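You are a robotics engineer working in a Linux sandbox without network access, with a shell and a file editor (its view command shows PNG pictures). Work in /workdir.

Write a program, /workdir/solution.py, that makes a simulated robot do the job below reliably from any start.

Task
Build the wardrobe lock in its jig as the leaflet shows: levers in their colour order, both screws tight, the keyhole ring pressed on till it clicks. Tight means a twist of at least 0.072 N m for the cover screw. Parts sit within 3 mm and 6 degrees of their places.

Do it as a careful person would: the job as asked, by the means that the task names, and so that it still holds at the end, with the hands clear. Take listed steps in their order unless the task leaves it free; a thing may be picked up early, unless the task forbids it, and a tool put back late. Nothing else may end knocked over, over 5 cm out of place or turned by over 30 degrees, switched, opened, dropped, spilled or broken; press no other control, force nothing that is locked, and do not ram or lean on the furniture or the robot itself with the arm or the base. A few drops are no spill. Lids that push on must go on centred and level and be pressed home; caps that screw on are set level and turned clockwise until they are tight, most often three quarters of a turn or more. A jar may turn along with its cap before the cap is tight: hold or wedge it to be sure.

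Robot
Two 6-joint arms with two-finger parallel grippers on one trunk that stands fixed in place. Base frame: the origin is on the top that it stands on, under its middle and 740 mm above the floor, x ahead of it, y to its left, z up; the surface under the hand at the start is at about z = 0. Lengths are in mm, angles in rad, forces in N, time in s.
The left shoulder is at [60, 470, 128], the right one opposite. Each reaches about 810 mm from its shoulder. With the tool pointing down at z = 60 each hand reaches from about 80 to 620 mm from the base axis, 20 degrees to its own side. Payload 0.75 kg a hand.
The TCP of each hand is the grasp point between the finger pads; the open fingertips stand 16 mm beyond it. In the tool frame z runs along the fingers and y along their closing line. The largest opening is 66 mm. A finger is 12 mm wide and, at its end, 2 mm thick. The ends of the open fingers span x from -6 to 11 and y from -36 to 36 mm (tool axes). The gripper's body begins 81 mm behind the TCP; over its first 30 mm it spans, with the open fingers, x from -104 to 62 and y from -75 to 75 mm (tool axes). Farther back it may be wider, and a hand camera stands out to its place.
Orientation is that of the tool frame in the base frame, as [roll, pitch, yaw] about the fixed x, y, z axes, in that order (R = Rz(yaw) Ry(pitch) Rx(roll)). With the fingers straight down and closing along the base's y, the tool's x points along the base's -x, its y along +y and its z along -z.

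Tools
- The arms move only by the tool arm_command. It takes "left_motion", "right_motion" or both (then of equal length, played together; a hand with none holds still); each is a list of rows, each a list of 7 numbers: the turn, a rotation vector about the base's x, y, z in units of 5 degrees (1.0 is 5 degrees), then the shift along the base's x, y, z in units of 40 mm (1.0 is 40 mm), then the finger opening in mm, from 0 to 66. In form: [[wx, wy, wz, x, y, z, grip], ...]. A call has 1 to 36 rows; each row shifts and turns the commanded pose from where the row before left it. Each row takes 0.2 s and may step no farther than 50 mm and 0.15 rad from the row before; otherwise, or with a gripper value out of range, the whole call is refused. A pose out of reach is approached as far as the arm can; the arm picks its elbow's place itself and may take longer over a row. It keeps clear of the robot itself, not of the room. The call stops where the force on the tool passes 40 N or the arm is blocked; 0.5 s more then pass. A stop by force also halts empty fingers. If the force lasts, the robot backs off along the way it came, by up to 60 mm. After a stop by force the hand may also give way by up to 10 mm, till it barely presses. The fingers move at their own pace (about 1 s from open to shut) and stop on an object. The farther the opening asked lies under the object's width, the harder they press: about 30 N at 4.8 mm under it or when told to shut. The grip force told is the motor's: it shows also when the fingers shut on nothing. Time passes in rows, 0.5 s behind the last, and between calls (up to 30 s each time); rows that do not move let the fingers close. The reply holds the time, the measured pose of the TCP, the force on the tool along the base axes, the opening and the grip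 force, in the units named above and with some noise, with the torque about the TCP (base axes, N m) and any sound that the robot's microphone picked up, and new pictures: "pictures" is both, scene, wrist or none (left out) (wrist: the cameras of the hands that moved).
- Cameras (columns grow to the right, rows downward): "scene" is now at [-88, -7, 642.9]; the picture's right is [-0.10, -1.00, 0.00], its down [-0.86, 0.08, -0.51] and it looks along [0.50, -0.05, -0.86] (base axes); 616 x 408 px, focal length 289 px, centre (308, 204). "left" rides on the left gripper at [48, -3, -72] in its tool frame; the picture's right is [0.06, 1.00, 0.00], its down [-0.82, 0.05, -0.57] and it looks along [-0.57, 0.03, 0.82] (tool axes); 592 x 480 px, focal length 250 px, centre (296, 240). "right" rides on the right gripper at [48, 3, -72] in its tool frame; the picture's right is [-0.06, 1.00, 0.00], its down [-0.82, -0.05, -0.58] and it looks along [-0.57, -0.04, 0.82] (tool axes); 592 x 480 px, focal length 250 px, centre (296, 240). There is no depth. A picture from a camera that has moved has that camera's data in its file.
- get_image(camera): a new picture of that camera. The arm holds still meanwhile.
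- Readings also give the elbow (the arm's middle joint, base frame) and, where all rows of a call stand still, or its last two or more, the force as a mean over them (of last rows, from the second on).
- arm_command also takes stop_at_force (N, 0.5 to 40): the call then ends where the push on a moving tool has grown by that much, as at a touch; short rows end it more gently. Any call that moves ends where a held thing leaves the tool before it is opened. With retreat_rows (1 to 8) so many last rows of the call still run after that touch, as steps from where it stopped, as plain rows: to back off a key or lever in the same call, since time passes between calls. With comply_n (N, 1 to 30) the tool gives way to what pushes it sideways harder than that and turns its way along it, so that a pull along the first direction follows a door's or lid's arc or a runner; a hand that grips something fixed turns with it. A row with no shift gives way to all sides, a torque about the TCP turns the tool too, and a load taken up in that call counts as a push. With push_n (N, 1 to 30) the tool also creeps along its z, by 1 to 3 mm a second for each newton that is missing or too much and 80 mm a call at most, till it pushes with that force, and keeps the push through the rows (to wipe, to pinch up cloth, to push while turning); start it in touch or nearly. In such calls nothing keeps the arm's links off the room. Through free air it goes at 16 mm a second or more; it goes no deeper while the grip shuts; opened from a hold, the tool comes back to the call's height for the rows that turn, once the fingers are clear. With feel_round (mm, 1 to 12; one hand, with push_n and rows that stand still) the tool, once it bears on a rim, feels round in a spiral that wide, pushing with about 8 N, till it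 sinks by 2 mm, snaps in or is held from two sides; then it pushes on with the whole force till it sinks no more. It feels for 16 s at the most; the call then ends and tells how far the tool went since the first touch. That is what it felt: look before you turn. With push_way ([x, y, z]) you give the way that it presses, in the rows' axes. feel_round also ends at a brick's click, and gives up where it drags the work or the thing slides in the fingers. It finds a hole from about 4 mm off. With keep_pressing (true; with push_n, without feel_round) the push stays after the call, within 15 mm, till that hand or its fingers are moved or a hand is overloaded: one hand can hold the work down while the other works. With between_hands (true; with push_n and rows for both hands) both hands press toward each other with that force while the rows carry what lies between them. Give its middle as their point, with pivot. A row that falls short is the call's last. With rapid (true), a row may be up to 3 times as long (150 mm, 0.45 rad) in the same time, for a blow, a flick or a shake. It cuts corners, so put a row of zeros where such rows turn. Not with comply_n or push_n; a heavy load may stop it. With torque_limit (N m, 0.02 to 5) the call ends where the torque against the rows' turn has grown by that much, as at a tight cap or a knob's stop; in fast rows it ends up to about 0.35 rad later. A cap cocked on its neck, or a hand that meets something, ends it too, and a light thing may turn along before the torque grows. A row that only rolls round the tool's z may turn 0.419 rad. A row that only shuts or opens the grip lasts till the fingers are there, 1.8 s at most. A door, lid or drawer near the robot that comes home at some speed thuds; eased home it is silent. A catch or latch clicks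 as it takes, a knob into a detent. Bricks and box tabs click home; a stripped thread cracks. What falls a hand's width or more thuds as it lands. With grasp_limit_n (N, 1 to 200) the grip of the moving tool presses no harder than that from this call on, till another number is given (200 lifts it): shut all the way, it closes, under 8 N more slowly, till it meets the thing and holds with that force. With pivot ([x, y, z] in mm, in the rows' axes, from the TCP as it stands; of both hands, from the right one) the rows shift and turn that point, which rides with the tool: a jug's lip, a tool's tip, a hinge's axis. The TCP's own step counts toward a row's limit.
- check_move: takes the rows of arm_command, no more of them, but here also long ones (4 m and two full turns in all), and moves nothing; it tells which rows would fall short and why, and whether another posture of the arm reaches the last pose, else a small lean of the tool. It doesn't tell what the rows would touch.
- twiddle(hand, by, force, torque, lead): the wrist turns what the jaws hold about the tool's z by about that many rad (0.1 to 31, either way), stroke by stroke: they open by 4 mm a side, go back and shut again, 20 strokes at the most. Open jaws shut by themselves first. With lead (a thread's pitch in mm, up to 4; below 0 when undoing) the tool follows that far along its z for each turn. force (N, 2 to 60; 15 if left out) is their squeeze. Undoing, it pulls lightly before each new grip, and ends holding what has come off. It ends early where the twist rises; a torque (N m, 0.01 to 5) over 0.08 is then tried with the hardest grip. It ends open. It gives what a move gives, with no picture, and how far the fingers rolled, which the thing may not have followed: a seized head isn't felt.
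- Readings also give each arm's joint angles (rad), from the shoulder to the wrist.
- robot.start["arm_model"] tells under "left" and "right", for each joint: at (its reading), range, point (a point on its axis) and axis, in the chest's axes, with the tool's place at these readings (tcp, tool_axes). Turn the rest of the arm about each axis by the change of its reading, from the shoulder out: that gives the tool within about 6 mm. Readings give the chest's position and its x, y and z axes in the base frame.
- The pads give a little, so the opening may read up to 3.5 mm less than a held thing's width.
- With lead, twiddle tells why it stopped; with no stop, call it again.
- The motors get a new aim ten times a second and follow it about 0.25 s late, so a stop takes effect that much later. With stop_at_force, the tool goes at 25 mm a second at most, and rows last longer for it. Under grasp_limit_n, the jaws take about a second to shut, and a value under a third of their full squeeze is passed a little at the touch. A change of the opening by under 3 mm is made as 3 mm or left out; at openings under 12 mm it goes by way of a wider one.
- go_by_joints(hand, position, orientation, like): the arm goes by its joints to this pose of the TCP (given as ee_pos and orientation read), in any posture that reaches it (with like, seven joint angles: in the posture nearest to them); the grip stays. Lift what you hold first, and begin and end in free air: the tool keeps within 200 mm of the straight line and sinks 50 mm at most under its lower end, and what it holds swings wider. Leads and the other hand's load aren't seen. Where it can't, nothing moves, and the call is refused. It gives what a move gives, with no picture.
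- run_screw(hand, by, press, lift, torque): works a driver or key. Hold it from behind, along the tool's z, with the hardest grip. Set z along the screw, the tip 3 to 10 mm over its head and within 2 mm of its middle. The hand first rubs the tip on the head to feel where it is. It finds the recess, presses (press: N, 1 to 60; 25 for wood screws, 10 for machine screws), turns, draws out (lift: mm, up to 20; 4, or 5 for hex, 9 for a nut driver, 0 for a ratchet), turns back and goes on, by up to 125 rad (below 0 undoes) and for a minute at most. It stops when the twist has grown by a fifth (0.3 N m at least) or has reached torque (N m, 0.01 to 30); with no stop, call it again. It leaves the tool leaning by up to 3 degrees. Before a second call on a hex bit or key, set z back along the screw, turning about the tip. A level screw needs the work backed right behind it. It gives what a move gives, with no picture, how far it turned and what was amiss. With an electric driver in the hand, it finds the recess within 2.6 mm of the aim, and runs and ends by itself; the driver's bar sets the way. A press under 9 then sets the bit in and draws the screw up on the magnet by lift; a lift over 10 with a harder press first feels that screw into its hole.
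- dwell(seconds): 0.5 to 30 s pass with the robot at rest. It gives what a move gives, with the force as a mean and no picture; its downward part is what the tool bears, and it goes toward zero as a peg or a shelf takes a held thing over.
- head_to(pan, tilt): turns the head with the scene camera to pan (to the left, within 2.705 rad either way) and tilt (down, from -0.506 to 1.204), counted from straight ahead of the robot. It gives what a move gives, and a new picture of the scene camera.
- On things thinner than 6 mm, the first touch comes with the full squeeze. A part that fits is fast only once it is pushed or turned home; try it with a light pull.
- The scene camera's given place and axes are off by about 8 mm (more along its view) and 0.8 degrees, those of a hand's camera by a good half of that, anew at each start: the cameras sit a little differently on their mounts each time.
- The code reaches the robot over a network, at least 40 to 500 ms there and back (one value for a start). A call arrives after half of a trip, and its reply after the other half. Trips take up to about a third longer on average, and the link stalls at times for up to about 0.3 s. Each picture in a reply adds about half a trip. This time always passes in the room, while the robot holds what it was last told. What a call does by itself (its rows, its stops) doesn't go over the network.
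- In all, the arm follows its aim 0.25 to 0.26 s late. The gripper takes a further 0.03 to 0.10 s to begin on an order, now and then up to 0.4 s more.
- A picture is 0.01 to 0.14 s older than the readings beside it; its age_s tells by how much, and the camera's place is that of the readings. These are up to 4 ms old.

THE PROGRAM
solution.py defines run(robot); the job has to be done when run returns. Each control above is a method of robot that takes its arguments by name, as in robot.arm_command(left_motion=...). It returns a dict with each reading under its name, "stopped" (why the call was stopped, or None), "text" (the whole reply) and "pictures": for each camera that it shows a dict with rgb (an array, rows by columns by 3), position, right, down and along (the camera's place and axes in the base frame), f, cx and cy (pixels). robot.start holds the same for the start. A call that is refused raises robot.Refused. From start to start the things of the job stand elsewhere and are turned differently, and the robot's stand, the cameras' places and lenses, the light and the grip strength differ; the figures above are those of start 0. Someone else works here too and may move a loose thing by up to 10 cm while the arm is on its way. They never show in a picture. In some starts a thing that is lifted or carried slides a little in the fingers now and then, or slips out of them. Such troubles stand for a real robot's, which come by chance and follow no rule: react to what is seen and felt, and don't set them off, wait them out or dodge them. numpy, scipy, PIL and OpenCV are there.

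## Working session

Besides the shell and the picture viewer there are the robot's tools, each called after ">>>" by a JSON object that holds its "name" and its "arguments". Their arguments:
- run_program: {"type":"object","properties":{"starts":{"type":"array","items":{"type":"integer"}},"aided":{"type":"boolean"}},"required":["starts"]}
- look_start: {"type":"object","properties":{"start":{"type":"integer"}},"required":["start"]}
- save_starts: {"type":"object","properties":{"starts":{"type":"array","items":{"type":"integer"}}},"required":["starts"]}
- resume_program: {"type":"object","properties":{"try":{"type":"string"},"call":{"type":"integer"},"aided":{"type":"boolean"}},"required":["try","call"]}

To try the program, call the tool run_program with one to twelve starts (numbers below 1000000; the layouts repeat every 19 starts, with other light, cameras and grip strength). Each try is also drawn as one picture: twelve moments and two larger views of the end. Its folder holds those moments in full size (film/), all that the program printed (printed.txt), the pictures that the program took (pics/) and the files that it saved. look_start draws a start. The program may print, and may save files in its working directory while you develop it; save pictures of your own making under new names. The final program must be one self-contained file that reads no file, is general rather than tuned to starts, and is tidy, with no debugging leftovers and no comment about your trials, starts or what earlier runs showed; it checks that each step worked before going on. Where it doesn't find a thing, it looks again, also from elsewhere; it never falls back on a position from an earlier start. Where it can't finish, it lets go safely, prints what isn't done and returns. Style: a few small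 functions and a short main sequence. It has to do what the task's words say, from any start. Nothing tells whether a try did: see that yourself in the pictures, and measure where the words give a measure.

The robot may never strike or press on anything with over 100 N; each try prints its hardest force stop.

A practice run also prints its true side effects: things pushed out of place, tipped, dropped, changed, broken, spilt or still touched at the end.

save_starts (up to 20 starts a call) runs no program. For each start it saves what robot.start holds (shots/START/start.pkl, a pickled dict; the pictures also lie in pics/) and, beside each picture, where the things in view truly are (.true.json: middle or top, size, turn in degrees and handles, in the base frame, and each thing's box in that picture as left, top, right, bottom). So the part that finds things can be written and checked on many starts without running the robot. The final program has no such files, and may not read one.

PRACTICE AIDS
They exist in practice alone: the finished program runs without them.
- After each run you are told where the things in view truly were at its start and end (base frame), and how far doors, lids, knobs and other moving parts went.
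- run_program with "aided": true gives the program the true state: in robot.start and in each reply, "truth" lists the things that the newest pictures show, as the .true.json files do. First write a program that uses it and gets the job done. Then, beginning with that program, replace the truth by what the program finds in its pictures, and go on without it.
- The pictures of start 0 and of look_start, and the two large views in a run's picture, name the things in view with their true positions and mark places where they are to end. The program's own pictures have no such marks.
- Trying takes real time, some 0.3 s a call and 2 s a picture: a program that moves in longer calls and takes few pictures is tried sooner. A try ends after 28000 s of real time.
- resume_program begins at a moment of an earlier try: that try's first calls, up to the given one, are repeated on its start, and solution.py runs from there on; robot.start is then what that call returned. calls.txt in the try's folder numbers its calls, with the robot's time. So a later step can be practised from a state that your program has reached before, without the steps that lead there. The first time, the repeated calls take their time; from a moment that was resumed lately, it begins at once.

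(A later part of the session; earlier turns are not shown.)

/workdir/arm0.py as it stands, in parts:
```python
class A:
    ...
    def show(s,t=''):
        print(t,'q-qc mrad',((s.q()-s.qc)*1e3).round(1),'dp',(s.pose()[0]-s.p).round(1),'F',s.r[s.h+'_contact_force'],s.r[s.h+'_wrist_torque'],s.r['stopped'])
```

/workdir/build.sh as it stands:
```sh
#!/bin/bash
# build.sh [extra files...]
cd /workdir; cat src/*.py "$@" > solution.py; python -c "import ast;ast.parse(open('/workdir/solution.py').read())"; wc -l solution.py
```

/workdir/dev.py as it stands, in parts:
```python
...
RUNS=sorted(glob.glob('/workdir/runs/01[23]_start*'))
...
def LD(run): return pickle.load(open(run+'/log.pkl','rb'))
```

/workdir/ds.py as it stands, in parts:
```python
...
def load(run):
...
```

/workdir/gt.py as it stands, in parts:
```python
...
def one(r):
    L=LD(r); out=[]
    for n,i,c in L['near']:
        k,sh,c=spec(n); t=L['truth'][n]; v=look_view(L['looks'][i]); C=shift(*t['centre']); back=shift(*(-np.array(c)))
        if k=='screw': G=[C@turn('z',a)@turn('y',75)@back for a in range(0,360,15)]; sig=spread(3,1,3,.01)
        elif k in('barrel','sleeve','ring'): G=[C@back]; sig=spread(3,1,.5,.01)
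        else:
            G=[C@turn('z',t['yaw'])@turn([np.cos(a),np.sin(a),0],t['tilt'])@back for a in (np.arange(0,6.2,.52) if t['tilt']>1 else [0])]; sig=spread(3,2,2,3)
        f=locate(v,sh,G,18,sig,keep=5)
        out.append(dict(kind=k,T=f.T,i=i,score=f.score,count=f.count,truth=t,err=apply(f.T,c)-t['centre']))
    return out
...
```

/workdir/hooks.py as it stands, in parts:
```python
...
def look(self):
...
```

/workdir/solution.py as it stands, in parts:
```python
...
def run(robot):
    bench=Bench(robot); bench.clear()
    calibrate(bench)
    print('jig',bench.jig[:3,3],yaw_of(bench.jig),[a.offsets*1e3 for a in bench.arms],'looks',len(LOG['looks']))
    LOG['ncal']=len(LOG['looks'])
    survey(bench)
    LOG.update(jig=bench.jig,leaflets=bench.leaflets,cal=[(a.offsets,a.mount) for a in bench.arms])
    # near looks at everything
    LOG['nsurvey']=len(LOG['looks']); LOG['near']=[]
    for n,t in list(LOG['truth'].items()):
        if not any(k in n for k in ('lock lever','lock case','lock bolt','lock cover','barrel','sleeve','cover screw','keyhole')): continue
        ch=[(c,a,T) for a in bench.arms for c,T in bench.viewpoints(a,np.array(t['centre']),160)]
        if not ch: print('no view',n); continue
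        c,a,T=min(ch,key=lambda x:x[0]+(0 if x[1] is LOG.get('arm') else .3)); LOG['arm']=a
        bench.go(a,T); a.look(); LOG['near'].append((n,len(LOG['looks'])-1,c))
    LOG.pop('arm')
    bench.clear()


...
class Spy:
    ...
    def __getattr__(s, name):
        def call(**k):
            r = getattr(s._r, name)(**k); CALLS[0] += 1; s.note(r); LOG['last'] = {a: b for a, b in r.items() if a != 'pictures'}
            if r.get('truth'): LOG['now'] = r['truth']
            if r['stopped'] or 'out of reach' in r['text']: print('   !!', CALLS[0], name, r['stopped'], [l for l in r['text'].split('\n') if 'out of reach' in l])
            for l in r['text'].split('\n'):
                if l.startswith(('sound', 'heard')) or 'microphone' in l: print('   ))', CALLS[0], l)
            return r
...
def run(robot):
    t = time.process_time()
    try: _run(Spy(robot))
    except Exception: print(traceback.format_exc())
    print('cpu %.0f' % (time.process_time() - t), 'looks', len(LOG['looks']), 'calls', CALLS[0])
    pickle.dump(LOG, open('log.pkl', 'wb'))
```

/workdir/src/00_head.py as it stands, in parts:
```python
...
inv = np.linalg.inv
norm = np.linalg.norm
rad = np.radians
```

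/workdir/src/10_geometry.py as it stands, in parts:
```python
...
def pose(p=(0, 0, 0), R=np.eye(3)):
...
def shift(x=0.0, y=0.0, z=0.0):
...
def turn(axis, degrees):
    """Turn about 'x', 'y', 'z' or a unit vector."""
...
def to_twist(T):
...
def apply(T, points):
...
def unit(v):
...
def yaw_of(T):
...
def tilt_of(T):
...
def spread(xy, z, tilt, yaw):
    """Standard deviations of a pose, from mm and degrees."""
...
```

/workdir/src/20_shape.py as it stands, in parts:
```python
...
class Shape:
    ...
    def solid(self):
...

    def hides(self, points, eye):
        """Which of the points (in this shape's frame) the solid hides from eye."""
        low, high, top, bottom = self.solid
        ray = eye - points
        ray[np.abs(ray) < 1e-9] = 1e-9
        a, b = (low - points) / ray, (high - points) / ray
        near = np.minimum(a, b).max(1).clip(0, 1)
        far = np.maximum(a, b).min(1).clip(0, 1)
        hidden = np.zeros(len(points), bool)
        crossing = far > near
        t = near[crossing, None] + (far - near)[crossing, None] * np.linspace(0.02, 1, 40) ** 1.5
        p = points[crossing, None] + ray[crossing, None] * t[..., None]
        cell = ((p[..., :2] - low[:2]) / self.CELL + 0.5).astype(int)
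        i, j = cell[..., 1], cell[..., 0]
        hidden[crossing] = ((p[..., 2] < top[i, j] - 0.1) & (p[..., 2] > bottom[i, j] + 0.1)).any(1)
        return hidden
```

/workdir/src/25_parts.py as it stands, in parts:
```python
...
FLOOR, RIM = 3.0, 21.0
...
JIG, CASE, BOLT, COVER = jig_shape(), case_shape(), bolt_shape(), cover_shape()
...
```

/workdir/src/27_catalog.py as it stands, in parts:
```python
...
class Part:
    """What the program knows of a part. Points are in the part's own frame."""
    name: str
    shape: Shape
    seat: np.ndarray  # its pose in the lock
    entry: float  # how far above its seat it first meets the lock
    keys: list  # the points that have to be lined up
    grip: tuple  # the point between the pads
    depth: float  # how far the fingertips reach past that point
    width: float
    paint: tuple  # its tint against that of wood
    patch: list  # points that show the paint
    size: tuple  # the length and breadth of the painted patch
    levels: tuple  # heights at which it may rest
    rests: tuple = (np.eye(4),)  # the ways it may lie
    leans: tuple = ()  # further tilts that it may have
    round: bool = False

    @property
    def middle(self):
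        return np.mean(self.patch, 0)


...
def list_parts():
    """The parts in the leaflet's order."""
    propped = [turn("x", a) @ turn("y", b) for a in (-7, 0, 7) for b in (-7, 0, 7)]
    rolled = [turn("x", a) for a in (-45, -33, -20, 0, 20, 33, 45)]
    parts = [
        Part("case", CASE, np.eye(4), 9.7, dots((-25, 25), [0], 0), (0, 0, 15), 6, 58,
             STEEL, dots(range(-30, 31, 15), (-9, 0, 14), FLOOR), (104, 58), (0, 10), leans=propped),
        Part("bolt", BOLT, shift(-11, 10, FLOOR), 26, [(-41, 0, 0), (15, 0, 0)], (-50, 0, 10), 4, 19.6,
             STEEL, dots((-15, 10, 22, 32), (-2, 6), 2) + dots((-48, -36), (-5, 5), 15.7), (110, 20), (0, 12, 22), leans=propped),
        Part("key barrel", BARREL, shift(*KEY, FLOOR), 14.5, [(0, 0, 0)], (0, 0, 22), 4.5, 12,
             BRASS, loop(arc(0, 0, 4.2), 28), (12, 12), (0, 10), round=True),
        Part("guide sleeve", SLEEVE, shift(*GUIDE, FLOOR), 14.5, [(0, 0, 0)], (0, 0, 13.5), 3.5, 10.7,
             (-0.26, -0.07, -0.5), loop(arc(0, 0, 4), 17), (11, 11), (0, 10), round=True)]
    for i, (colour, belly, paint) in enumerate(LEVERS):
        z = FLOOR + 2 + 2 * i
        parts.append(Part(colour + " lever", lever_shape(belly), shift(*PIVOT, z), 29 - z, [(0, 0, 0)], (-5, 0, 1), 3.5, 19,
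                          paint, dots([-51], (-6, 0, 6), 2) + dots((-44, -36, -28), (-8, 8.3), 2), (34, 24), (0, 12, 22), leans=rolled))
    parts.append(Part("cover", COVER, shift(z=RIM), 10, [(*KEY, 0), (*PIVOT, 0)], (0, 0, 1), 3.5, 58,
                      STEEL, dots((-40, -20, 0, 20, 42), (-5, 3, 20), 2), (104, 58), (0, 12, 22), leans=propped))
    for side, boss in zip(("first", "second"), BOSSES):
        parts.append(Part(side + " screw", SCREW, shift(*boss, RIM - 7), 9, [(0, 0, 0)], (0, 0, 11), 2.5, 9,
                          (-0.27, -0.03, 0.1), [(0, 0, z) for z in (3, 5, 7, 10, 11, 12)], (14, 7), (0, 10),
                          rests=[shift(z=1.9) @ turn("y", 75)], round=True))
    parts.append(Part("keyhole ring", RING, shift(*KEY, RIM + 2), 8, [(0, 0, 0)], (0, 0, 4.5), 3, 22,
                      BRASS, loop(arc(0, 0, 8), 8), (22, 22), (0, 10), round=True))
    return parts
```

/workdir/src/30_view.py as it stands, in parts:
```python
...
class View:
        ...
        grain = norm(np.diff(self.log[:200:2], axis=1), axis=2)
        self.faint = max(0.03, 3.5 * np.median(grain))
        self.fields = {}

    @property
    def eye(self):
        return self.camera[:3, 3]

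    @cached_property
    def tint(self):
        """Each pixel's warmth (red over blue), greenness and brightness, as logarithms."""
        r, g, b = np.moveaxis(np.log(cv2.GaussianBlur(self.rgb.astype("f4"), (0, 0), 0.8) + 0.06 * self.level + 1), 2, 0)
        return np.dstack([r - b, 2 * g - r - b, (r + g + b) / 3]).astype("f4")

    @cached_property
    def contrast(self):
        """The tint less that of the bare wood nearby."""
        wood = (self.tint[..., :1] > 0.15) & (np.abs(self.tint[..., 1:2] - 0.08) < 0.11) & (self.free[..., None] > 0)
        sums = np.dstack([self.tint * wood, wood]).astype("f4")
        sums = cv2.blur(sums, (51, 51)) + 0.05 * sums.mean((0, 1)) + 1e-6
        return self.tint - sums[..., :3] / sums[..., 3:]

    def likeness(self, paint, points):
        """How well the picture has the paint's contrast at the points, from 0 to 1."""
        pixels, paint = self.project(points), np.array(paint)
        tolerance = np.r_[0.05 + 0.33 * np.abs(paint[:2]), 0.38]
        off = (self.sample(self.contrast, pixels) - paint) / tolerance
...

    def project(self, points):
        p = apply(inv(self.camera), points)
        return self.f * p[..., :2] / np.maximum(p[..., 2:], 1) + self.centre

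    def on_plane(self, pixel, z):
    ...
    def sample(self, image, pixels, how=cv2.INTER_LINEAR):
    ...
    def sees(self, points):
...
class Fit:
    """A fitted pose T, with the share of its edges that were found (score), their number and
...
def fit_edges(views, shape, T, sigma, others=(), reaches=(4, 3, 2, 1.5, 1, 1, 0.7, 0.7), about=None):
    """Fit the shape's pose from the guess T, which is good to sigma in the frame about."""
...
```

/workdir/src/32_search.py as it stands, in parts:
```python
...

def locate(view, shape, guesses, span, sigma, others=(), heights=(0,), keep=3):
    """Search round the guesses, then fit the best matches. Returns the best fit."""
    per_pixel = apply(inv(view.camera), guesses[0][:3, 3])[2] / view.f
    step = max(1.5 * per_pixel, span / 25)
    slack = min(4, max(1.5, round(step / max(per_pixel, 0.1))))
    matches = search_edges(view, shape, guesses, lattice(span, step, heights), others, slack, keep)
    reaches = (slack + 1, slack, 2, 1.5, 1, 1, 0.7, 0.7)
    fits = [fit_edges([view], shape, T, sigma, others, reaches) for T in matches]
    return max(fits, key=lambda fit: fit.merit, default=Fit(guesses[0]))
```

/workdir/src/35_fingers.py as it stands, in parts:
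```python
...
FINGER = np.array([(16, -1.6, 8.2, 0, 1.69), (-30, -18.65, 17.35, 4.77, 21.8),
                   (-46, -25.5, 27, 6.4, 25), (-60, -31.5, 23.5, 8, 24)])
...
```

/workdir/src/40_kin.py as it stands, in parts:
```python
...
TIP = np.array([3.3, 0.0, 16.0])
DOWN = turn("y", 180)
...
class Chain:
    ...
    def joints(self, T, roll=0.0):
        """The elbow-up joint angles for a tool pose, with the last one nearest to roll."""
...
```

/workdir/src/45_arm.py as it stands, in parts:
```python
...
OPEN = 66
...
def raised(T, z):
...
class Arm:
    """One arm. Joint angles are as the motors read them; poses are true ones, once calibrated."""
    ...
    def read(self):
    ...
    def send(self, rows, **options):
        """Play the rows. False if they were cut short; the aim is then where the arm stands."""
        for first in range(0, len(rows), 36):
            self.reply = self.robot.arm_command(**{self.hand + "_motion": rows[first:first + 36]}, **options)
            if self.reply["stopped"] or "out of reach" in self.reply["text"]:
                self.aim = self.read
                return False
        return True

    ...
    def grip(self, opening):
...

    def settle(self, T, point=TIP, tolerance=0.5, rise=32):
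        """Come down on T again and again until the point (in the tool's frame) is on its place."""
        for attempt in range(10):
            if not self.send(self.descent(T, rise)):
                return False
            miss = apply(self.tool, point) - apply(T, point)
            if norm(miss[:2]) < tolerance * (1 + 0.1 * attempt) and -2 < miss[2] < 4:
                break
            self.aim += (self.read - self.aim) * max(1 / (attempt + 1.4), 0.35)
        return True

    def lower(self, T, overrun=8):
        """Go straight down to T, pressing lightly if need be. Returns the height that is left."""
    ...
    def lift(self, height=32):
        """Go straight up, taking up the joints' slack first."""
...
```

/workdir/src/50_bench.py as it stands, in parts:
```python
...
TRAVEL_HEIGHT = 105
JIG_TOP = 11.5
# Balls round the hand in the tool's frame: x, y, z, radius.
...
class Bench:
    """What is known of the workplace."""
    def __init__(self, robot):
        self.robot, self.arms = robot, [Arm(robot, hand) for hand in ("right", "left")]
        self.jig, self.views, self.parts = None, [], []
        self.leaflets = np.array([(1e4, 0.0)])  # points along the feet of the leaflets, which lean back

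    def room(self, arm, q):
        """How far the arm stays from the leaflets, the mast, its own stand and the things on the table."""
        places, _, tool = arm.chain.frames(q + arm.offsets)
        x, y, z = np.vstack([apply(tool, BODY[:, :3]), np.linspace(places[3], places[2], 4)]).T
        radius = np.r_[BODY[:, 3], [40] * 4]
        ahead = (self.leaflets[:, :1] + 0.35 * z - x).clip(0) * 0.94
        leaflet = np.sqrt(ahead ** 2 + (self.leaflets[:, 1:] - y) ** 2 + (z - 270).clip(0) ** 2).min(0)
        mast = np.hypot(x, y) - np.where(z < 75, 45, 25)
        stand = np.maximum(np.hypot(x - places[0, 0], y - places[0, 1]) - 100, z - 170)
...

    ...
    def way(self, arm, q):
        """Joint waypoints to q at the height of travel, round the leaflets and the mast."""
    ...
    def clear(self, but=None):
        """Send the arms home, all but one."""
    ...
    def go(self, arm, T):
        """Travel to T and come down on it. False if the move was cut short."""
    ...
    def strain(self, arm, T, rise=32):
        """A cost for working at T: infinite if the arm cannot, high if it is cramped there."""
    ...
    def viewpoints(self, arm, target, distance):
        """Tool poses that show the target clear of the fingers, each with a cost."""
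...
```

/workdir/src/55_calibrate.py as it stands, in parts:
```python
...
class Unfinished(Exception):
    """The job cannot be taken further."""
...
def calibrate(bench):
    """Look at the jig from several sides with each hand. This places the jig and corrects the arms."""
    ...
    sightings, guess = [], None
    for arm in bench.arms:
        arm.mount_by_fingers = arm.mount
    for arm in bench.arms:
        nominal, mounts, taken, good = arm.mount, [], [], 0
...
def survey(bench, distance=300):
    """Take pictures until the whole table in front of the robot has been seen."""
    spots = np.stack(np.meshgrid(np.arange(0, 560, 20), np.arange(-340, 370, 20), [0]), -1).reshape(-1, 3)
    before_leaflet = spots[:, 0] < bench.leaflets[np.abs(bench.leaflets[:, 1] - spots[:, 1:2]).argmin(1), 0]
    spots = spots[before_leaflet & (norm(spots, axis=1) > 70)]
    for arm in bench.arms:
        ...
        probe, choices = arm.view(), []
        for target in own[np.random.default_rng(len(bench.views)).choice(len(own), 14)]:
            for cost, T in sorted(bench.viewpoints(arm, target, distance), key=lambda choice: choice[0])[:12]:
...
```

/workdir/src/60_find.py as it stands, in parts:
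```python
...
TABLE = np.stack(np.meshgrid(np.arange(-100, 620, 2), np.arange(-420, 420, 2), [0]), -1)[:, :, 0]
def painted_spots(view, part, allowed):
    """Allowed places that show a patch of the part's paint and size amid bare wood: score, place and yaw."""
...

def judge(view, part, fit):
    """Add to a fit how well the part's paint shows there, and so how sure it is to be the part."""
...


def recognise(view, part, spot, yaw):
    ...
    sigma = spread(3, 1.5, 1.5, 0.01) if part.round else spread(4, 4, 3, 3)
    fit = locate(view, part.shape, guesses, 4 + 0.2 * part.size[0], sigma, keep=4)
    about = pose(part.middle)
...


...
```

View /workdir/v/a.png

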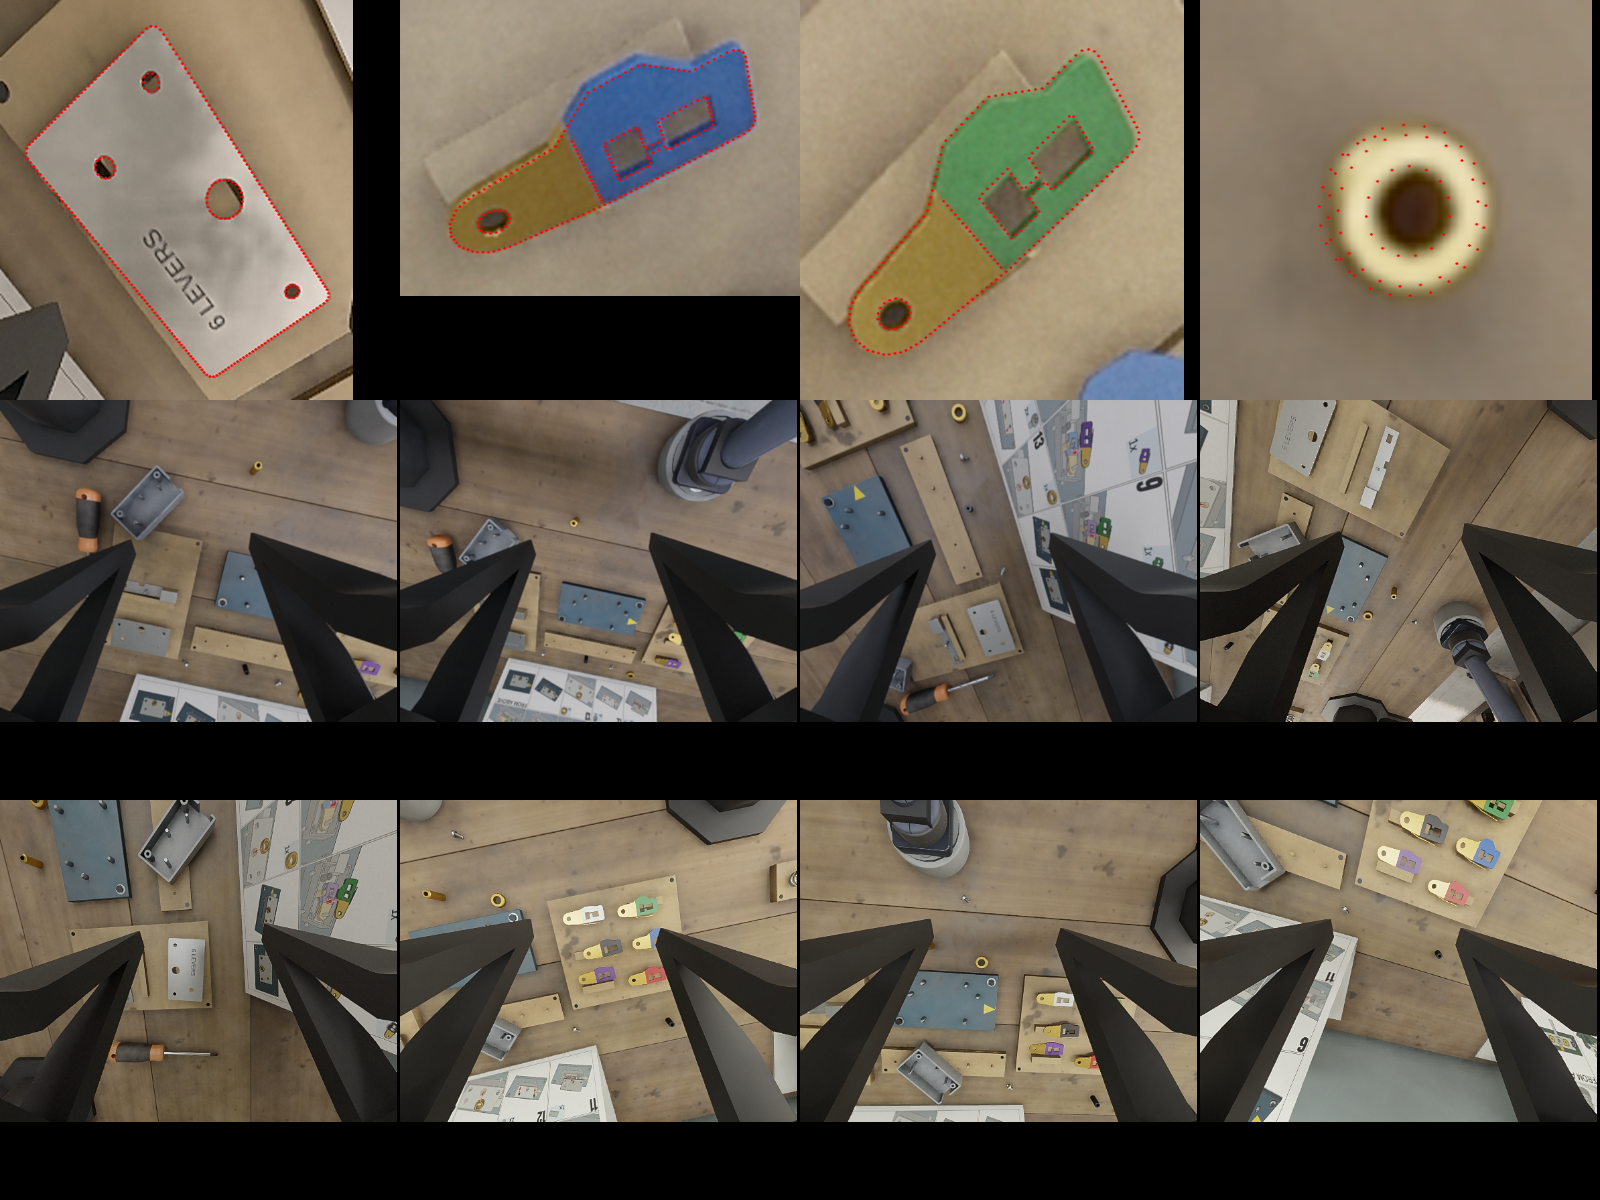

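```bash
cd /workdir && python - <<'E'
s=open('src/30_view.py').read()
i=s.index('        wood = (self.tint'); j=s.index('    def project')
s=s[:i]+'''        warmth, green, _ = np.moveaxis(self.tint, 2, 0)
        wood = ((warmth - 0.12) / 0.2).clip(0, 1) ** 2 * (np.abs(green - 0.08) < 0.11) * self.free
        sums = np.dstack([self.tint * wood[..., None], wood]).astype("f4")
        sums = cv2.blur(sums, (51, 51)) + 0.15 * sums.mean((0, 1)) + 1e-6
        return self.tint - sums[..., :3] / sums[..., 3:]

    def likeness(self, paint, points):
        """How well the picture has the paint's contrast at the points, from 0 to 1."""
        pixels, hue = self.project(points), np.array(paint[:2])
        contrast = self.sample(self.contrast, pixels)
        if norm(hue) > 0.45:  # a strong colour may be stronger still
            contrast[..., :2] /= np.maximum(1, contrast[..., :2] @ hue / (hue @ hue))[..., None]
        off = (contrast - paint) / np.r_[0.06 + 0.33 * np.abs(hue), 0.38]
        return np.exp(-0.5 * (off ** 2).sum(-1)) * self.sample(self.free, pixels, cv2.INTER_NEAREST)

'''+s[j:]
open('src/30_view.py','w').write(s)

s=open('src/32_search.py').read()
s=s.replace('''def locate(view, shape, guesses, span, sigma, others=(), heights=(0,), keep=3):
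    """Search round the guesses, then fit the best matches. Returns the best fit."""
''','''def locate(views, shape, guesses, span, sigma, others=(), heights=(0,), keep=3):
    """Search round the guesses in the first view, then fit the best matches to all. Returns the best fit."""
    view = views[0]
''').replace("fit_edges([view], shape, T, sigma, others, reaches)","fit_edges(views, shape, T, sigma, others, reaches)")
s=s.replace("reaches = (slack + 1, slack,","reaches = (slack + len(views), slack + len(views) - 1,")
open('src/32_search.py','w').write(s)
s=open('src/55_calibrate.py').read()
s=s.replace("locate(view, ","locate([view], ").replace("np.arange(0, 560, 20)","np.arange(-40, 560, 20)")
s=s.replace('''    for arm in bench.arms:
        bench.clear(but=arm)
        arm.grip(OPEN)''','''    bench.views = []
    for arm in bench.arms:
        bench.clear(but=arm)
        arm.grip(OPEN)''').replace("np.random.default_rng(len(bench.views)).choice","bench.dice.choice")
open('src/55_calibrate.py','w').write(s)
s=open('gt.py').read().replace("locate(v,","locate([v],"); open('gt.py','w').write(s)

s=open('src/50_bench.py').read()
s=s.replace('''        self.jig, self.views, self.parts = None, [], []
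''','''        self.jig, self.views, self.dice = None, [], np.random.default_rng(0)
        self.built = {}  # the parts in the lock, with their poses in the jig's frame
''')
s=s.replace('''    def room(self, arm, q):''','''    def solids(self, jig=None):
        """The shapes and poses of the jig and of the parts in it."""
        jig = self.jig if jig is None else jig
        return [(JIG, jig)] + [(part.shape, jig @ T) for part, T in self.built.items()]

    def before_leaflets(self, spots):
        nearest = np.abs(self.leaflets[:, 1] - spots[..., 1:2].astype("f4")).argmin(-1)
        return spots[..., 0] < self.leaflets[nearest, 0] + 5

    def room(self, arm, q):''')
open('src/50_bench.py','w').write(s)
s=open('src/55_calibrate.py').read()
s=s.replace('''    before_leaflet = spots[:, 0] < bench.leaflets[np.abs(bench.leaflets[:, 1] - spots[:, 1:2]).argmin(1), 0]
    spots = spots[before_leaflet & (norm(spots, axis=1) > 70)]''','''    spots = spots[bench.before_leaflets(spots) & (norm(spots, axis=1) > 70)]''')
open('src/55_calibrate.py','w').write(s)

s=open('src/20_shape.py').read()
s=s.replace('''    def hides(self''','''    @cached_property
    def roof(self):
        return cv2.dilate(self.solid[2], cv2.getStructuringElement(cv2.MORPH_ELLIPSE, (9, 9)))

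    def depth(self, points):
        """How far the deepest of the points (in this shape's frame) lies under the solid's top."""
        cell = ((points[:, :2] - self.solid[0][:2]) / self.CELL + 0.5).astype(int)
        inside = ((cell >= 0) & (cell < self.roof.shape[::-1])).all(1)
        return np.max(self.roof[cell[inside, 1], cell[inside, 0]] - points[inside, 2], initial=-1e3)

    def hides(self''')
open('src/20_shape.py','w').write(s)

s=open('src/35_fingers.py').read()
s+='''

def finger_points(width):
    """Points all through the lowest 28 mm of both fingers."""
    z, a, b = (v.reshape(-1, 1) for v in np.meshgrid([0, 2, 4, 7, 10, 14, 20, 28], np.linspace(0, 1, 7), [0, 0.5, 1]))
    z, x0, x1, y0, y1 = (FINGER[0] + (FINGER[1] - FINGER[0]) * z / 46).T
    points = np.c_[x0 + (x1 - x0) * a[:, 0], width / 2 + y0 + (y1 - y0) * b[:, 0], z]
    return np.vstack([points, points * (1, -1, 1)])
'''
open('src/35_fingers.py','w').write(s)

s=open('src/60_find.py').read()
i=s.index('def judge')
s=s[:i]+'''def judge(views, part, fit):
    """Add to a fit how sure it is to be the part, from its edges and its paint."""
    patch, fit.belief = apply(fit.T, part.patch), 0.0
    for view in views:
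        if (shown := view.sees(patch)).sum() > 2:
            paint = view.likeness(part.paint, patch[None])[0, shown].mean()
            fit.belief = max(fit.belief, fit.score * min(1, paint / 0.35) ** 0.5 * np.mean(shown) ** 0.2)
    return fit


def recognise(views, part, spot, yaw):
    """The part's best fit with its paint about the spot and its length about the yaw, either way round."""
    sigma = spread(3, 2, 1.5, 0.01) if part.round else spread(4, 4, 3, 3)
    fits = []
    for rest in part.rests:
        middle = apply(rest, part.middle)
        yaws = [0] if part.round and tilt_of(rest) < 1 else np.arange(0, 360, 15 if part.round else 5)
        yaws = [a for a in yaws if part.size[0] < 50 or abs((a - yaw + 90) % 180 - 90) < 23]
        for level in part.levels:
            place = pose(views[0].on_plane(views[0].project(spot), level + middle[2]))
            guesses = [place @ turn("z", a) @ pose(-middle) @ rest for a in yaws]
            fits.append(locate(views, part.shape, guesses, 4 + 0.2 * part.size[0], sigma))
    fit, about = max(fits, key=lambda fit: fit.merit), pose(part.middle)
    for _ in range(2 if part.leans else 0):
        leaning = [fit.T @ about @ lean @ inv(about) for lean in part.leans]
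        other = locate(views, part.shape, leaning, 5, sigma, heights=(-4, 0, 4), keep=4)
        if other.merit < fit.merit + 0.01:
            break
        fit = other
    return judge(views, part, fit)


def candidates(part, views, allowed):
    """Fits of the part at the likeliest places in the views, the most convincing first."""
    spots = sorted(((*spot, view) for view in views for spot in painted_spots(view, part, allowed)), key=lambda s: -s[0])
    doubtful = []
    for score, spot, yaw, view in spots[:25]:
        fit = recognise([view], part, spot, yaw)
        if fit.belief > part.plain + 0.18:
            yield fit
        else:
            doubtful.append((fit.belief ** 3 * score, fit))
    yield from (fit for _, fit in sorted(doubtful, key=lambda pair: -pair[0]))


def inspect(bench, arm, part, spot, allowed=True):
    """Look at the spot from above and from one side. Returns the part's best fit about there."""
    choices, views = list(bench.viewpoints(arm, spot, 115 + 0.4 * part.size[0])), []
    arm.opening = OPEN

    def cost(choice):
        ray = unit(apply(choice[1], arm.mount[:3, 3]) - spot)
        apart = min([norm(ray - unit(view.eye - spot)) for view in views] + [0.55])
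        return choice[0] - 4 * apart + 0.1 * norm(arm.joints(choice[1]) - arm.aim)
    while choices and len(views) < 2:
        bench.go(arm, min(choices, key=cost)[1])
        views.append(arm.look())
    near = allowed & (norm((TABLE - spot)[..., :2], axis=2) < 45)
    spots = sorted(painted_spots(views[0], part, near), key=lambda s: -s[0])[:3] if views else []
    fits = [recognise(views, part, place, yaw) for score, place, yaw in spots if score > 0.5 * spots[0][0]]
    return max(fits, key=lambda fit: fit.belief, default=judge([], part, Fit(pose(spot))))


def find(bench, part):
    """The pose of a loose part. The table is surveyed anew if the part is not where it was seen."""
    on_jig = (np.abs(apply(inv(bench.jig), TABLE))[..., :2] < (91, 53)).all(2)
    allowed = bench.before_leaflets(TABLE) & (norm(TABLE, axis=2) > 55) & ~on_jig
    for attempt in range(4):
        if attempt:
            survey(bench, 330 - 30 * attempt)
        tried = []
        for guess in candidates(part, bench.views, allowed):
            spot = apply(guess.T, part.middle)
            if all(norm(spot - other) > 25 for other in tried):
                tried.append(spot)
                fit = inspect(bench, handiest(bench, part, guess.T), part, spot, allowed)
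                if fit.belief > part.plain:
                    return fit.T
            if len(tried) > attempt + 1:
                break
    raise Unfinished(f"the {part.name} was not found")
'''
open('src/60_find.py','w').write(s)
s=open('src/27_catalog.py').read()
s=s.replace("    round: bool = False\n","    round: bool = False\n    plain: float = 0.58  # the least belief in a fit that shows the part plainly\n")
s=s.replace("(12, 12), (0, 10), round=True)","(12, 12), (0, 10), round=True, plain=0.48)").replace('turn("y", 75)], round=True)','turn("y", 75)], round=True, plain=0.45)').replace("(22, 22), (0, 10), round=True)","(22, 22), (0, 10), round=True, plain=0.52)")
open('src/27_catalog.py','w').write(s)
E
cat > src/65_plan.py <<'E'


# ---------------------------------------------------------------- choosing a grasp

def grasp_pose(part, yaw, pitch):
    """The tool's pose in the part's frame, turned about the part's axis and pitched about the closing line."""
    return pose(part.grip) @ turn("z", yaw) @ turn("y", pitch) @ DOWN @ pose((0, 0, part.depth) - TIP)


def grasps(part, T):
    """The ways to grip the part as it lies, each with a cost."""
    if not part.round:
        return [(grasp_pose(part, yaw, pitch), (pitch / 25) ** 2 + 1.5 * (yaw > 0) * (part.width == 19))
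                for yaw in (0, 180) for pitch in (0, -8, 8, -16, 16, -24, 24, -32, 32)]
    if tilt_of(T) < 30:
        return [(grasp_pose(part, yaw, pitch), (pitch / 25) ** 2)
                for yaw in range(0, 360, 15) for pitch in (0, -10, 10, -20, 20, -30, 30)]
    up = np.degrees(np.arctan2(T[2, 1], T[2, 0]))
    return [(grasp_pose(part, up + roll + 180 * (side < 0), side * pitch), (roll / 20) ** 2 + ((pitch - 42) / 15) ** 2 + 0.8 * (side < 0))
            for roll in (0, -12, 12, -24, 24) for side in (1, -1) for pitch in range(30, 76, 5)]


def clash(tool, part, solids, play):
    """How much higher the tool has to stay for the fingers, opened by play, to clear the solids."""
    points = apply(tool, np.vstack([finger_points(part.width + more) for more in (1.5, play)]))
    return max(0, *(shape.depth(apply(inv(T), points)) for shape, T in solids))


def seats(bench, part):
    return [bench.jig @ part.seat @ turn("z", yaw) for yaw in (range(0, 360, 15) if part.round else [0])]


def placing(bench, arm, part, grasp):
    """The cheapest way to seat the part that is held so: cost and the tool's pose."""
    best = np.inf, None
    for seat in seats(bench, part):
        tool = seat @ grasp
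        cost = bench.strain(arm, tool, 32 + part.entry)
        if cost < best[0]:
            cost += 0.3 * clash(tool, part, bench.solids(), RELEASE)
            best = min(best, (cost, tool), key=lambda pair: pair[0])
    return best


def plans(bench, part, T, failed=()):
    """The ways to take the part from T to its seat, cheapest first: cost, arm and grasp."""
    found, known = [], {}
    for arm in bench.arms:
        for grasp, cost in grasps(part, T):
            tool = T @ grasp
            cost += bench.strain(arm, tool, 55)
            if np.isfinite(cost):
                cost += 0.5 * clash(tool, part, bench.solids(), APPROACH)
                cost += sum(2 * np.exp(-(norm(np.cross(tool[:3, 1], other[:3, 1])) / 0.25) ** 2) for other in failed)
                key = arm, round(grasp[2, 0], 2) if part.round else grasp.tobytes()
                if key not in known:
                    known[key] = placing(bench, arm, part, grasp)[0]
                found.append((cost + min(known[key], RELAY), arm, grasp))
    return sorted(found, key=lambda plan: plan[0])


def handiest(bench, part, T):
    """The arm that is best placed to take the part."""
    ways = plans(bench, part, T)
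    return ways[0][1] if ways else min(bench.arms, key=lambda arm: norm(arm.chain.shoulder - T[:3, 3]))
E
sed -i 's/^JIG_TOP = 11.5/JIG_TOP = 11.5\nAPPROACH, RELEASE = 9, 4  # how much wider than a part the fingers open to take it and to let it go\nRELAY = 8  # the cost of setting a part down on its way/' src/50_bench.py
cat > t.py <<'E'
from gt import *
cv2.setNumThreads(1)
GT=pickle.load(open('gt.pkl','rb'))
def kind(p): return p.name.split()[0] if 'lever' in p.name else p.name.split()[-1]
def mkbench(r):
    L=LD(r); st=pickle.load(open('shots/%s/start.pkl'%r.split('start')[1],'rb'))
    b=Bench(SimpleNamespace(start=st)); b.jig=L['jig']; b.leaflets=L['leaflets']
    for a,(o,m) in zip(b.arms,L['cal']): a.offsets,a.mount=o,m
    return b,L
def one(r):
    b,L=mkbench(r); out=[]; t=time.time(); used=[]
    for p in list_parts():
        g=[g for g in GT[r] if g['kind']==kind(p) and g['i'] not in used][0]; used.append(g['i'])
        P=plans(b,p,g['T'])
        if not P: out.append(kind(p)[:4]+' NONE')
        else:
            c,a,G=P[0]; c2,tool=placing(b,a,p,G)
            out.append('%s %s%.0f/%.1f'%(kind(p)[:4],a.hand[0],np.degrees(np.arcsin(G[2,0])),c)+('' if tool is None else '^%.0f'%clash(tool,p,b.solids(),RELEASE)))
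        b.built[p]=p.seat
    return r[-7:]+' '+' '.join(out)+' %.0fs'%(time.time()-t)
if __name__=='__main__':
  with Pool(2) as p: print('\n'.join(p.map(one,RUNS)))
E
cp t.py tplan.py; export OMP_NUM_THREADS=1 OPENBLAS_NUM_THREADS=1; time python t.py
```

```text
start11 case r-0/0.1^0 bolt r-16/1.9^4 barr l-0/0.0^0 slee l10/1.5^3 red l-0/3.5^12 whit l-0/2.9^10 blue l-0/2.3^8 purp l-0/1.7^6 gree l-0/1.4^4 blac l-0/0.8^3 cove r-0/0.9^2 scre l60/11.8 scre r40/3.6^3 ring r-0/0.4^0 1s
start17 case r-0/0.1^0 bolt r-0/0.0^0 barr r-0/0.0^0 slee r-20/1.8^2 red l-32/6.8^15 whit r-0/3.3^10 blue r24/5.3^11 purp r-8/3.6^6 gree r24/3.5^7 blac r-0/2.3^2 cove r-0/0.8^2 scre r40/3.9^3 scre r40/3.2^3 ring r20/1.6^0 1s
_start0 case r-0/0.1^0 bolt r-0/0.0^0 barr r-0/0.0^0 slee r-0/1.1^2 red l-24/5.5^14 whit r16/4.3^12 blue l-24/4.2^10 purp l-24/3.6^8 gree l-24/3.0^6 blac l-24/2.4^4 cove r-0/0.8^3 scre r40/6.6^3 scre r40/3.2^3 ring r10/0.4^0 2s
_start1 case r8/1.1^0 bolt r-8/0.2^0 barr r-0/0.1^0 slee l-0/0.6^2 red l-0/3.5^12 whit l-0/2.9^10 blue l8/2.8^9 purp l-0/1.7^6 gree l8/2.3^5 blac l-0/0.8^3 cove r-0/0.8^2 scre l40/3.8^3 scre l-55/6.0^3 ring r10/0.5^0 2s
start10 case l-0/0.2^0 bolt r-16/1.9^4 barr l-20/0.9^0 slee l10/1.4^3 red l-0/3.5^12 whit l-0/2.9^9 blue l-0/4.4^7 purp l-0/1.7^6 gree l-0/1.1^4 blac l-0/0.8^3 cove r-0/0.8^2 scre l40/3.5^3 scre l40/6.7^3 ring l-0/0.0^0 1s
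start12 case r-32/3.1^0 bolt r-0/0.0^0 barr r-0/0.0^0 slee r-0/1.0^2 red l-24/5.5^14 whit r16/4.4^12 blue l-24/4.3^10 purp l-24/3.7^8 gree l-24/3.1^6 blac r-16/3.0^3 cove r-0/0.8^2 scre l40/3.5^3 scre r-60/12.1^3 ring l20/1.5^0 1s
start13 case r-0/0.0^0 bolt r-8/0.3^0 barr l10/0.2^0 slee l-0/0.8^2 red l-0/3.5^12 whit l-0/2.9^10 blue l-0/3.0^7 purp l-0/1.7^6 gree l8/2.5^5 blac l-0/0.8^2 cove r-0/0.8^3 scre l40/5.9^3 scre r60/13.9 ring l-0/0.0^0 2s
start14 case r-0/0.2^0 bolt r-8/0.2^0 barr l-0/0.0^0 slee l-0/1.0^2 red l-0/3.5^12 whit l-0/2.9^10 blue l8/2.8^9 purp l-0/1.7^6 gree l8/2.6^5 blac l-0/0.8^3 cove r-0/0.8^3 scre r-50/9.2^3 scre l40/3.9^3 ring l20/1.2^0 1s
start15 case r-8/0.2^0 bolt r-8/0.7^0 barr l-0/0.0^0 slee l-0/0.6^2 red l-0/3.5^12 whit l-0/2.9^10 blue l-0/2.3^8 purp l-0/1.7^6 gree l-0/1.5^4 blac l-0/0.8^2 cove r-0/0.8^3 scre l40/3.4^3 scre r60/11.8 ring l-0/0.0^0 2s
_start2 case r-0/0.1^0 bolt r-0/0.0^0 barr r10/0.6^0 slee r-0/0.6^2 red l-16/4.7^13 whit r8/3.9^11 blue l-16/3.4^9 purp l-16/2.8^7 gree l-16/2.4^5 blac l-16/1.7^4 cove r-0/0.8^2 scre r40/7.9^3 scre r40/3.3^3 ring l-10/0.2^0 2s
_start3 case r8/0.5^0 bolt r-0/0.0^0 barr l-0/0.0^0 slee l-0/0.6^2 red l-8/3.9^12 whit l-8/3.3^10 blue l-8/2.7^8 purp l-8/2.1^6 gree l-0/1.9^3 blac l-8/1.1^3 cove r-0/0.8^2 scre r40/3.3^3 scre l40/3.3^3 ring r10/0.8^0 2s
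_start4 case r-0/0.1^0 bolt r-8/0.2^0 barr r-0/0.0^0 slee l10/1.0^3 red l-0/3.5^12 whit l-0/2.9^10 blue l8/2.9^9 purp l-0/1.7^6 gree l8/2.3^5 blac l-0/0.8^2 cove r-0/0.8^2 scre r40/4.0^3 scre l40/3.4^3 ring r-0/0.0^0 2s
_start6 case r-0/0.1^0 bolt r-0/0.0^0 barr r10/0.3^0 slee r10/1.9^3 red l-8/3.9^12 whit l-8/3.3^10 blue l-8/2.7^8 purp l-8/2.1^6 gree l-0/1.8^4 blac l-8/1.1^3 cove r-0/0.8^3 scre r75/14.7 scre l40/5.2^3 ring l-0/0.0^0 2s
_start8 case r-0/1.0^0 bolt r-0/0.0^0 barr r10/0.5^0 slee r-20/2.3^2 red l-32/6.8^15 whit r16/4.4^12 blue r24/5.4^11 purp r8/2.6^7 gree r24/3.6^7 blac r8/1.3^3 cove r-0/0.8^2 scre r40/3.5^3 scre r40/3.1^3 ring l20/1.3^0 2s
real	0m12.594s
user	0m21.450s
sys	0m0.248s
```

```bash
cd /workdir && python - <<'E'
s=open('src/32_search.py').read()
s=s.replace("    fits = [fit_edges(views, shape, T, sigma, others, reaches) for T in matches]","    fits = [fit_edges(views, shape, T, sigma, others, reaches, pose(apply(T, shape.points.mean(0)))) for T in matches]")
open('src/32_search.py','w').write(s)
s=open('src/60_find.py').read()
s=s.replace("sigma = spread(3, 2, 1.5, 0.01) if part.round else spread(4, 4, 3, 3)","sigma = spread(3, 2, 1, 8) if part.round else spread(4, 4, 3, 3)")
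s=s.replace('''                if fit.belief > part.plain:''','''                note('inspect', part.name, guess.belief, fit.belief, err(part, fit.T))  #D
                if fit.belief > part.plain:''')
open('src/60_find.py','w').write(s)
s=open('src/45_arm.py').read()
s=s.replace("def settle(self, T, point=TIP,","def settle(self, T, points=(TIP,),").replace("until the point (in the tool's frame) is on its place","until the points (in the tool's frame) are on their places")
s=s.replace('''            miss = apply(self.tool, point) - apply(T, point)
            if norm(miss[:2]) < tolerance * (1 + 0.1 * attempt) and -2 < miss[2] < 4:
                break''','''            miss = apply(self.tool, points) - apply(T, points)
            if norm(miss[:, :2], axis=1).max() < tolerance * (1 + 0.1 * attempt) and -2 < miss[0, 2] < 4:
                break''')
s=s.replace('''            self.aim += (self.read - self.aim) * max(1 / (attempt + 1.4), 0.35)
''','''            self.aim += (self.read - self.aim) * max(1 / (attempt + 1.4), 0.35)
        note('  settle', attempt + 1, miss[0])  #D
''')
open('src/45_arm.py','w').write(s)
s=open('src/27_catalog.py').read()
s=s.replace("shift(*boss, RIM - 7), 9,","shift(*boss, RIM - 2), 4,")
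open('src/27_catalog.py','w').write(s)
E
cat > src/70_handle.py <<'E'


# ---------------------------------------------------------------- taking and seating a part

def holding(arm, part):
    return -4.5 < arm.width - part.width < 3.5


def take(bench, arm, part, T, grasp):
    """Pick the part up. Returns its pose in the tool's frame, or None with the hand empty and clear."""
    arm.opening = min(OPEN, part.width + APPROACH)
    bench.go(arm, raised(T @ grasp, 26))
    view = arm.look()
    fit = judge([view], part, locate([view], part.shape, [T], 12, spread(4, 1, 1, 3)))
    note(' hover', fit.belief, fit.count, (fit.T - T)[:3, 3])  #D
    if fit.belief < part.plain - 0.12:
        return None
    tool = fit.T @ grasp
    if arm.settle(raised(tool, 15), tolerance=0.9) and (left := arm.lower(tool)) < part.depth + 0.5:
        arm.grip(0)
        held = inv(arm.tool) @ fit.T
        note(' grip', left, arm.width, (inv(tool) @ arm.tool)[:3, 3])  #D
        if holding(arm, part):
            if arm.lift(40) and holding(arm, part):
                return shift(y=-apply(held, part.grip)[1]) @ held
            arm.grip(OPEN)
            return None
        arm.grip(part.width + APPROACH)
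    arm.lift(40)
    return None


def sight_lock(bench, view, hand=()):
    """The pose of the lock's frame in the view: by the jig, then the case, then the cover, as far as they are there."""
    fit = locate([view], JIG, [bench.jig], 5, spread(2, 1, 0.5, 1), bench.solids()[1:] + list(hand), keep=2)
    jig = lock = fit.T
    for part, T in bench.built.items():
        if part.shape in (CASE, COVER):
            others = [solid for solid in bench.solids(jig) if solid[0] is not part.shape] + list(hand)
            T = fit_edges([view], part.shape, jig @ T, spread(0.4, 0.2, 0.15, 0.3), others, (2, 1.5, 1, 1, 0.7, 0.7)).T
            lock = T @ inv(part.seat)
    return jig, lock


def sight_held(arm, view, part, held):
    """The fit of the part in the fingers, where it may have slid."""
    T, about = arm.tool @ held, arm.tool @ pose(apply(held, part.grip))
    fit = fit_edges([view], part.shape, T, [1.5, 0.7, 0.8, rad(1.5), rad(1.5), rad(3)], about=about)
    if fit.score < part.plain + 0.1:
        slid = [about @ shift(x, 0, z) @ turn("y", a) @ inv(about) @ T
                for x in (-3, 0, 3) for z in (-3, 0, 3) for a in range(-24, 25, 6)]
        other = locate([view], part.shape, slid, 1.5, spread(1.5, 1.5, 4, 4), keep=5)
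        fit = other if other.merit > fit.merit + 0.05 else fit
    return fit


def line_up(bench, arm, part, held, seat):
    """Bring the held part just over its seat. Returns its pose in hand and the tool's pose at the seat."""
    for attempt in range(4):
        view = arm.look()
        fit = sight_held(arm, view, part, held)
        note(' held', fit.score, fit.count, to_twist(inv(arm.tool @ held) @ fit.T) * [1, 1, 1, 57, 57, 57])  #D
        if not holding(arm, part):
            break
        held = inv(arm.tool) @ fit.T
        goal = sight_lock(bench, view, [(part.shape, fit.T)])[1] @ seat @ inv(held)
        keys = apply(held, part.keys)
        miss = apply(arm.tool, keys) - apply(goal, keys)
        note(' miss', miss.ravel())  #D
        if attempt and norm(miss[:, :2], axis=1).max() < 0.4 + 0.12 * attempt or attempt == 3:
            return held, goal
        arm.settle(raised(goal, part.entry + 5), keys, tolerance=0.35)
    return held, None


def put(bench, arm, part, held):
    """Seat the held part and let go of it. False if it was lost on the way."""
    tool = placing(bench, arm, part, inv(held))[1]
    seat = inv(bench.jig) @ tool @ held
    seat = part.seat @ turn("z", yaw_of(seat) * part.round)
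    bench.go(arm, raised(tool, part.entry + 12))
    for attempt in range(6):
        held, goal = line_up(bench, arm, part, held, seat)
        if goal is None:
            return False
        short = clash(goal, part, bench.solids(), RELEASE)
        left = arm.lower(raised(goal, short))
        note(' lower', short, left, (apply(arm.tool, apply(held, part.keys)) - apply(goal, apply(held, part.keys)))[:, :2].ravel(), arm.reply[arm.hand + '_contact_force'])  #D
        if left < 3:
            break
        arm.lift(20)
    arm.grip(part.width + RELEASE)
    arm.lift(45)
    return True


def in_lock(bench, arm, part):
    """Look at the part's seat. Returns the part's pose in the jig's frame if it is about there."""
    arm.opening = OPEN
    choices = bench.viewpoints(arm, apply(bench.jig @ part.seat, part.middle), 150)
    bench.go(arm, min(choices, key=lambda choice: choice[0] + 0.2 * norm(arm.joints(choice[1]) - arm.aim))[1])
    view = arm.look()
    jig, lock = sight_lock(bench, view)
    fit = judge([view], part, locate([view], part.shape, [lock @ part.seat], 3, spread(1.5, 2, 2, 3), bench.solids(jig)))
    note('seated', fit.belief, to_twist(inv(lock @ part.seat) @ fit.T) * [1, 1, 1, 57, 57, 57], true(part))  #D
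    return inv(jig) @ fit.T if fit.belief > part.plain - 0.1 else None


def install(bench, part):
    failed = []
    for attempt in range(6):
        T = find(bench, part)
        cost, arm, grasp = plans(bench, part, T, failed)[0]
        note(' plan', arm.hand, cost, np.degrees(np.arcsin(grasp[2, 0])))  #D
        held = take(bench, arm, part, T, grasp)
        if held is None:
            failed.append(T @ grasp)
        elif put(bench, arm, part, held) and (T := in_lock(bench, arm, part)) is not None:
            bench.built[part] = T
            return
        else:
            raise Unfinished('debug')
    raise Unfinished(f"the {part.name} could not be seated")
E
cat > exp.py <<'E'


def run(robot):
    bench = Bench(robot); bench.clear()
    calibrate(bench); survey(bench)
    LOG['bench'] = bench
    for part in list_parts()[:11]:
        install(bench, part)
        checkpoint(bench, part.name)
    bench.clear()
E
cat > hooks.py <<'E'


# ---- development hooks
import pickle, time, traceback, os
np.set_printoptions(precision=1, suppress=True, linewidth=170)
LOG = dict(looks=[], truth={}, notes=[], marks={})
CALLS = [0]
def note(*a):
    line = '%d/%d ' % (CALLS[0], len(LOG['looks']) - 1) + ' '.join('%.2f' % x if isinstance(x, float) else str(np.array(x) if isinstance(x, list) else x) for x in a)
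    LOG['notes'].append(line)
def _truths(part):
    key = {'case': 'lock case', 'bolt': 'lock bolt', 'cover': 'lock cover'}.get(part.name, 'cover screw' if 'screw' in part.name else part.name.replace(' lever', ' lock lever'))
    return [t for t in LOG.get('now') or [] if t['name'] == key]
def true(part): return [(t['centre'], t['yaw'], t['tilt']) for t in _truths(part)].__repr__().replace('.0', '')
def err(part, T):
    p = part.shape.points; c = apply(T, (p.min(0) + p.max(0)) / 2 + [0, 0, -1 if part.shape is COVER or 'lever' in part.name else 0])
    return min([c - t['centre'] for t in _truths(part)], key=norm, default=c)
def state(bench):
    return dict(jig=bench.jig, leaflets=bench.leaflets, built={p.name: T for p, T in bench.built.items()},
                arms=[(a.offsets, a.mount, a.aim, a.opening) for a in bench.arms], views=[v.index for v in bench.views], call=CALLS[0])
def checkpoint(bench, name):
    LOG['marks'][name] = state(bench); note('==== done', name)
class Spy:
    def __init__(s, robot): s._r = robot; s.start = robot.start; s.Refused = robot.Refused; s.note(robot.start)
    def note(s, r):
        if r.get('truth'): LOG['now'] = r['truth']
    def __getattr__(s, name):
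        def call(**k):
            r = getattr(s._r, name)(**k); CALLS[0] += 1; s.note(r)
            if r['stopped'] or 'out of reach' in r['text']: note('   !!', name, r['stopped'], [l for l in r['text'].split('\n') if 'out of reach' in l].__repr__())
            for l in r['text'].split('\n'):
                if l.startswith(('sound', 'heard')) or 'microphone' in l: note('   ))', l)
            return r
        return call
_look = Arm.look
def look(self):
    v = _look(self)
    LOG['looks'].append(dict(h=self.hand, call=CALLS[0], jpg=cv2.imencode('.png', self.picture['rgb'], [cv2.IMWRITE_PNG_COMPRESSION, 1])[1], f=self.picture['f'], camera=v.camera, tool=self.tool, width=self.width, truth=LOG.get('now')))
    v.index = len(LOG['looks']) - 1
    return v
Arm.look = look
_run = run
def run(robot):
    t = time.process_time()
    try: _run(Spy(robot))
    except Exception: print(traceback.format_exc()[-700:])
    print('cpu %.0f' % (time.process_time() - t), 'looks', len(LOG['looks']), 'calls', CALLS[0])
    if 'bench' in LOG: LOG['end'] = state(LOG.pop('bench'))
    pickle.dump(LOG, open('log.pkl', 'wb')); open('notes.txt', 'w').write('\n'.join(LOG['notes']) + '\n')
E
cat >> dev.py <<'E'
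def note(*a): pass
def err(*a): pass
def true(*a): pass
E
./build.sh exp.py hooks.py
```

```text
1310 solution.py
```

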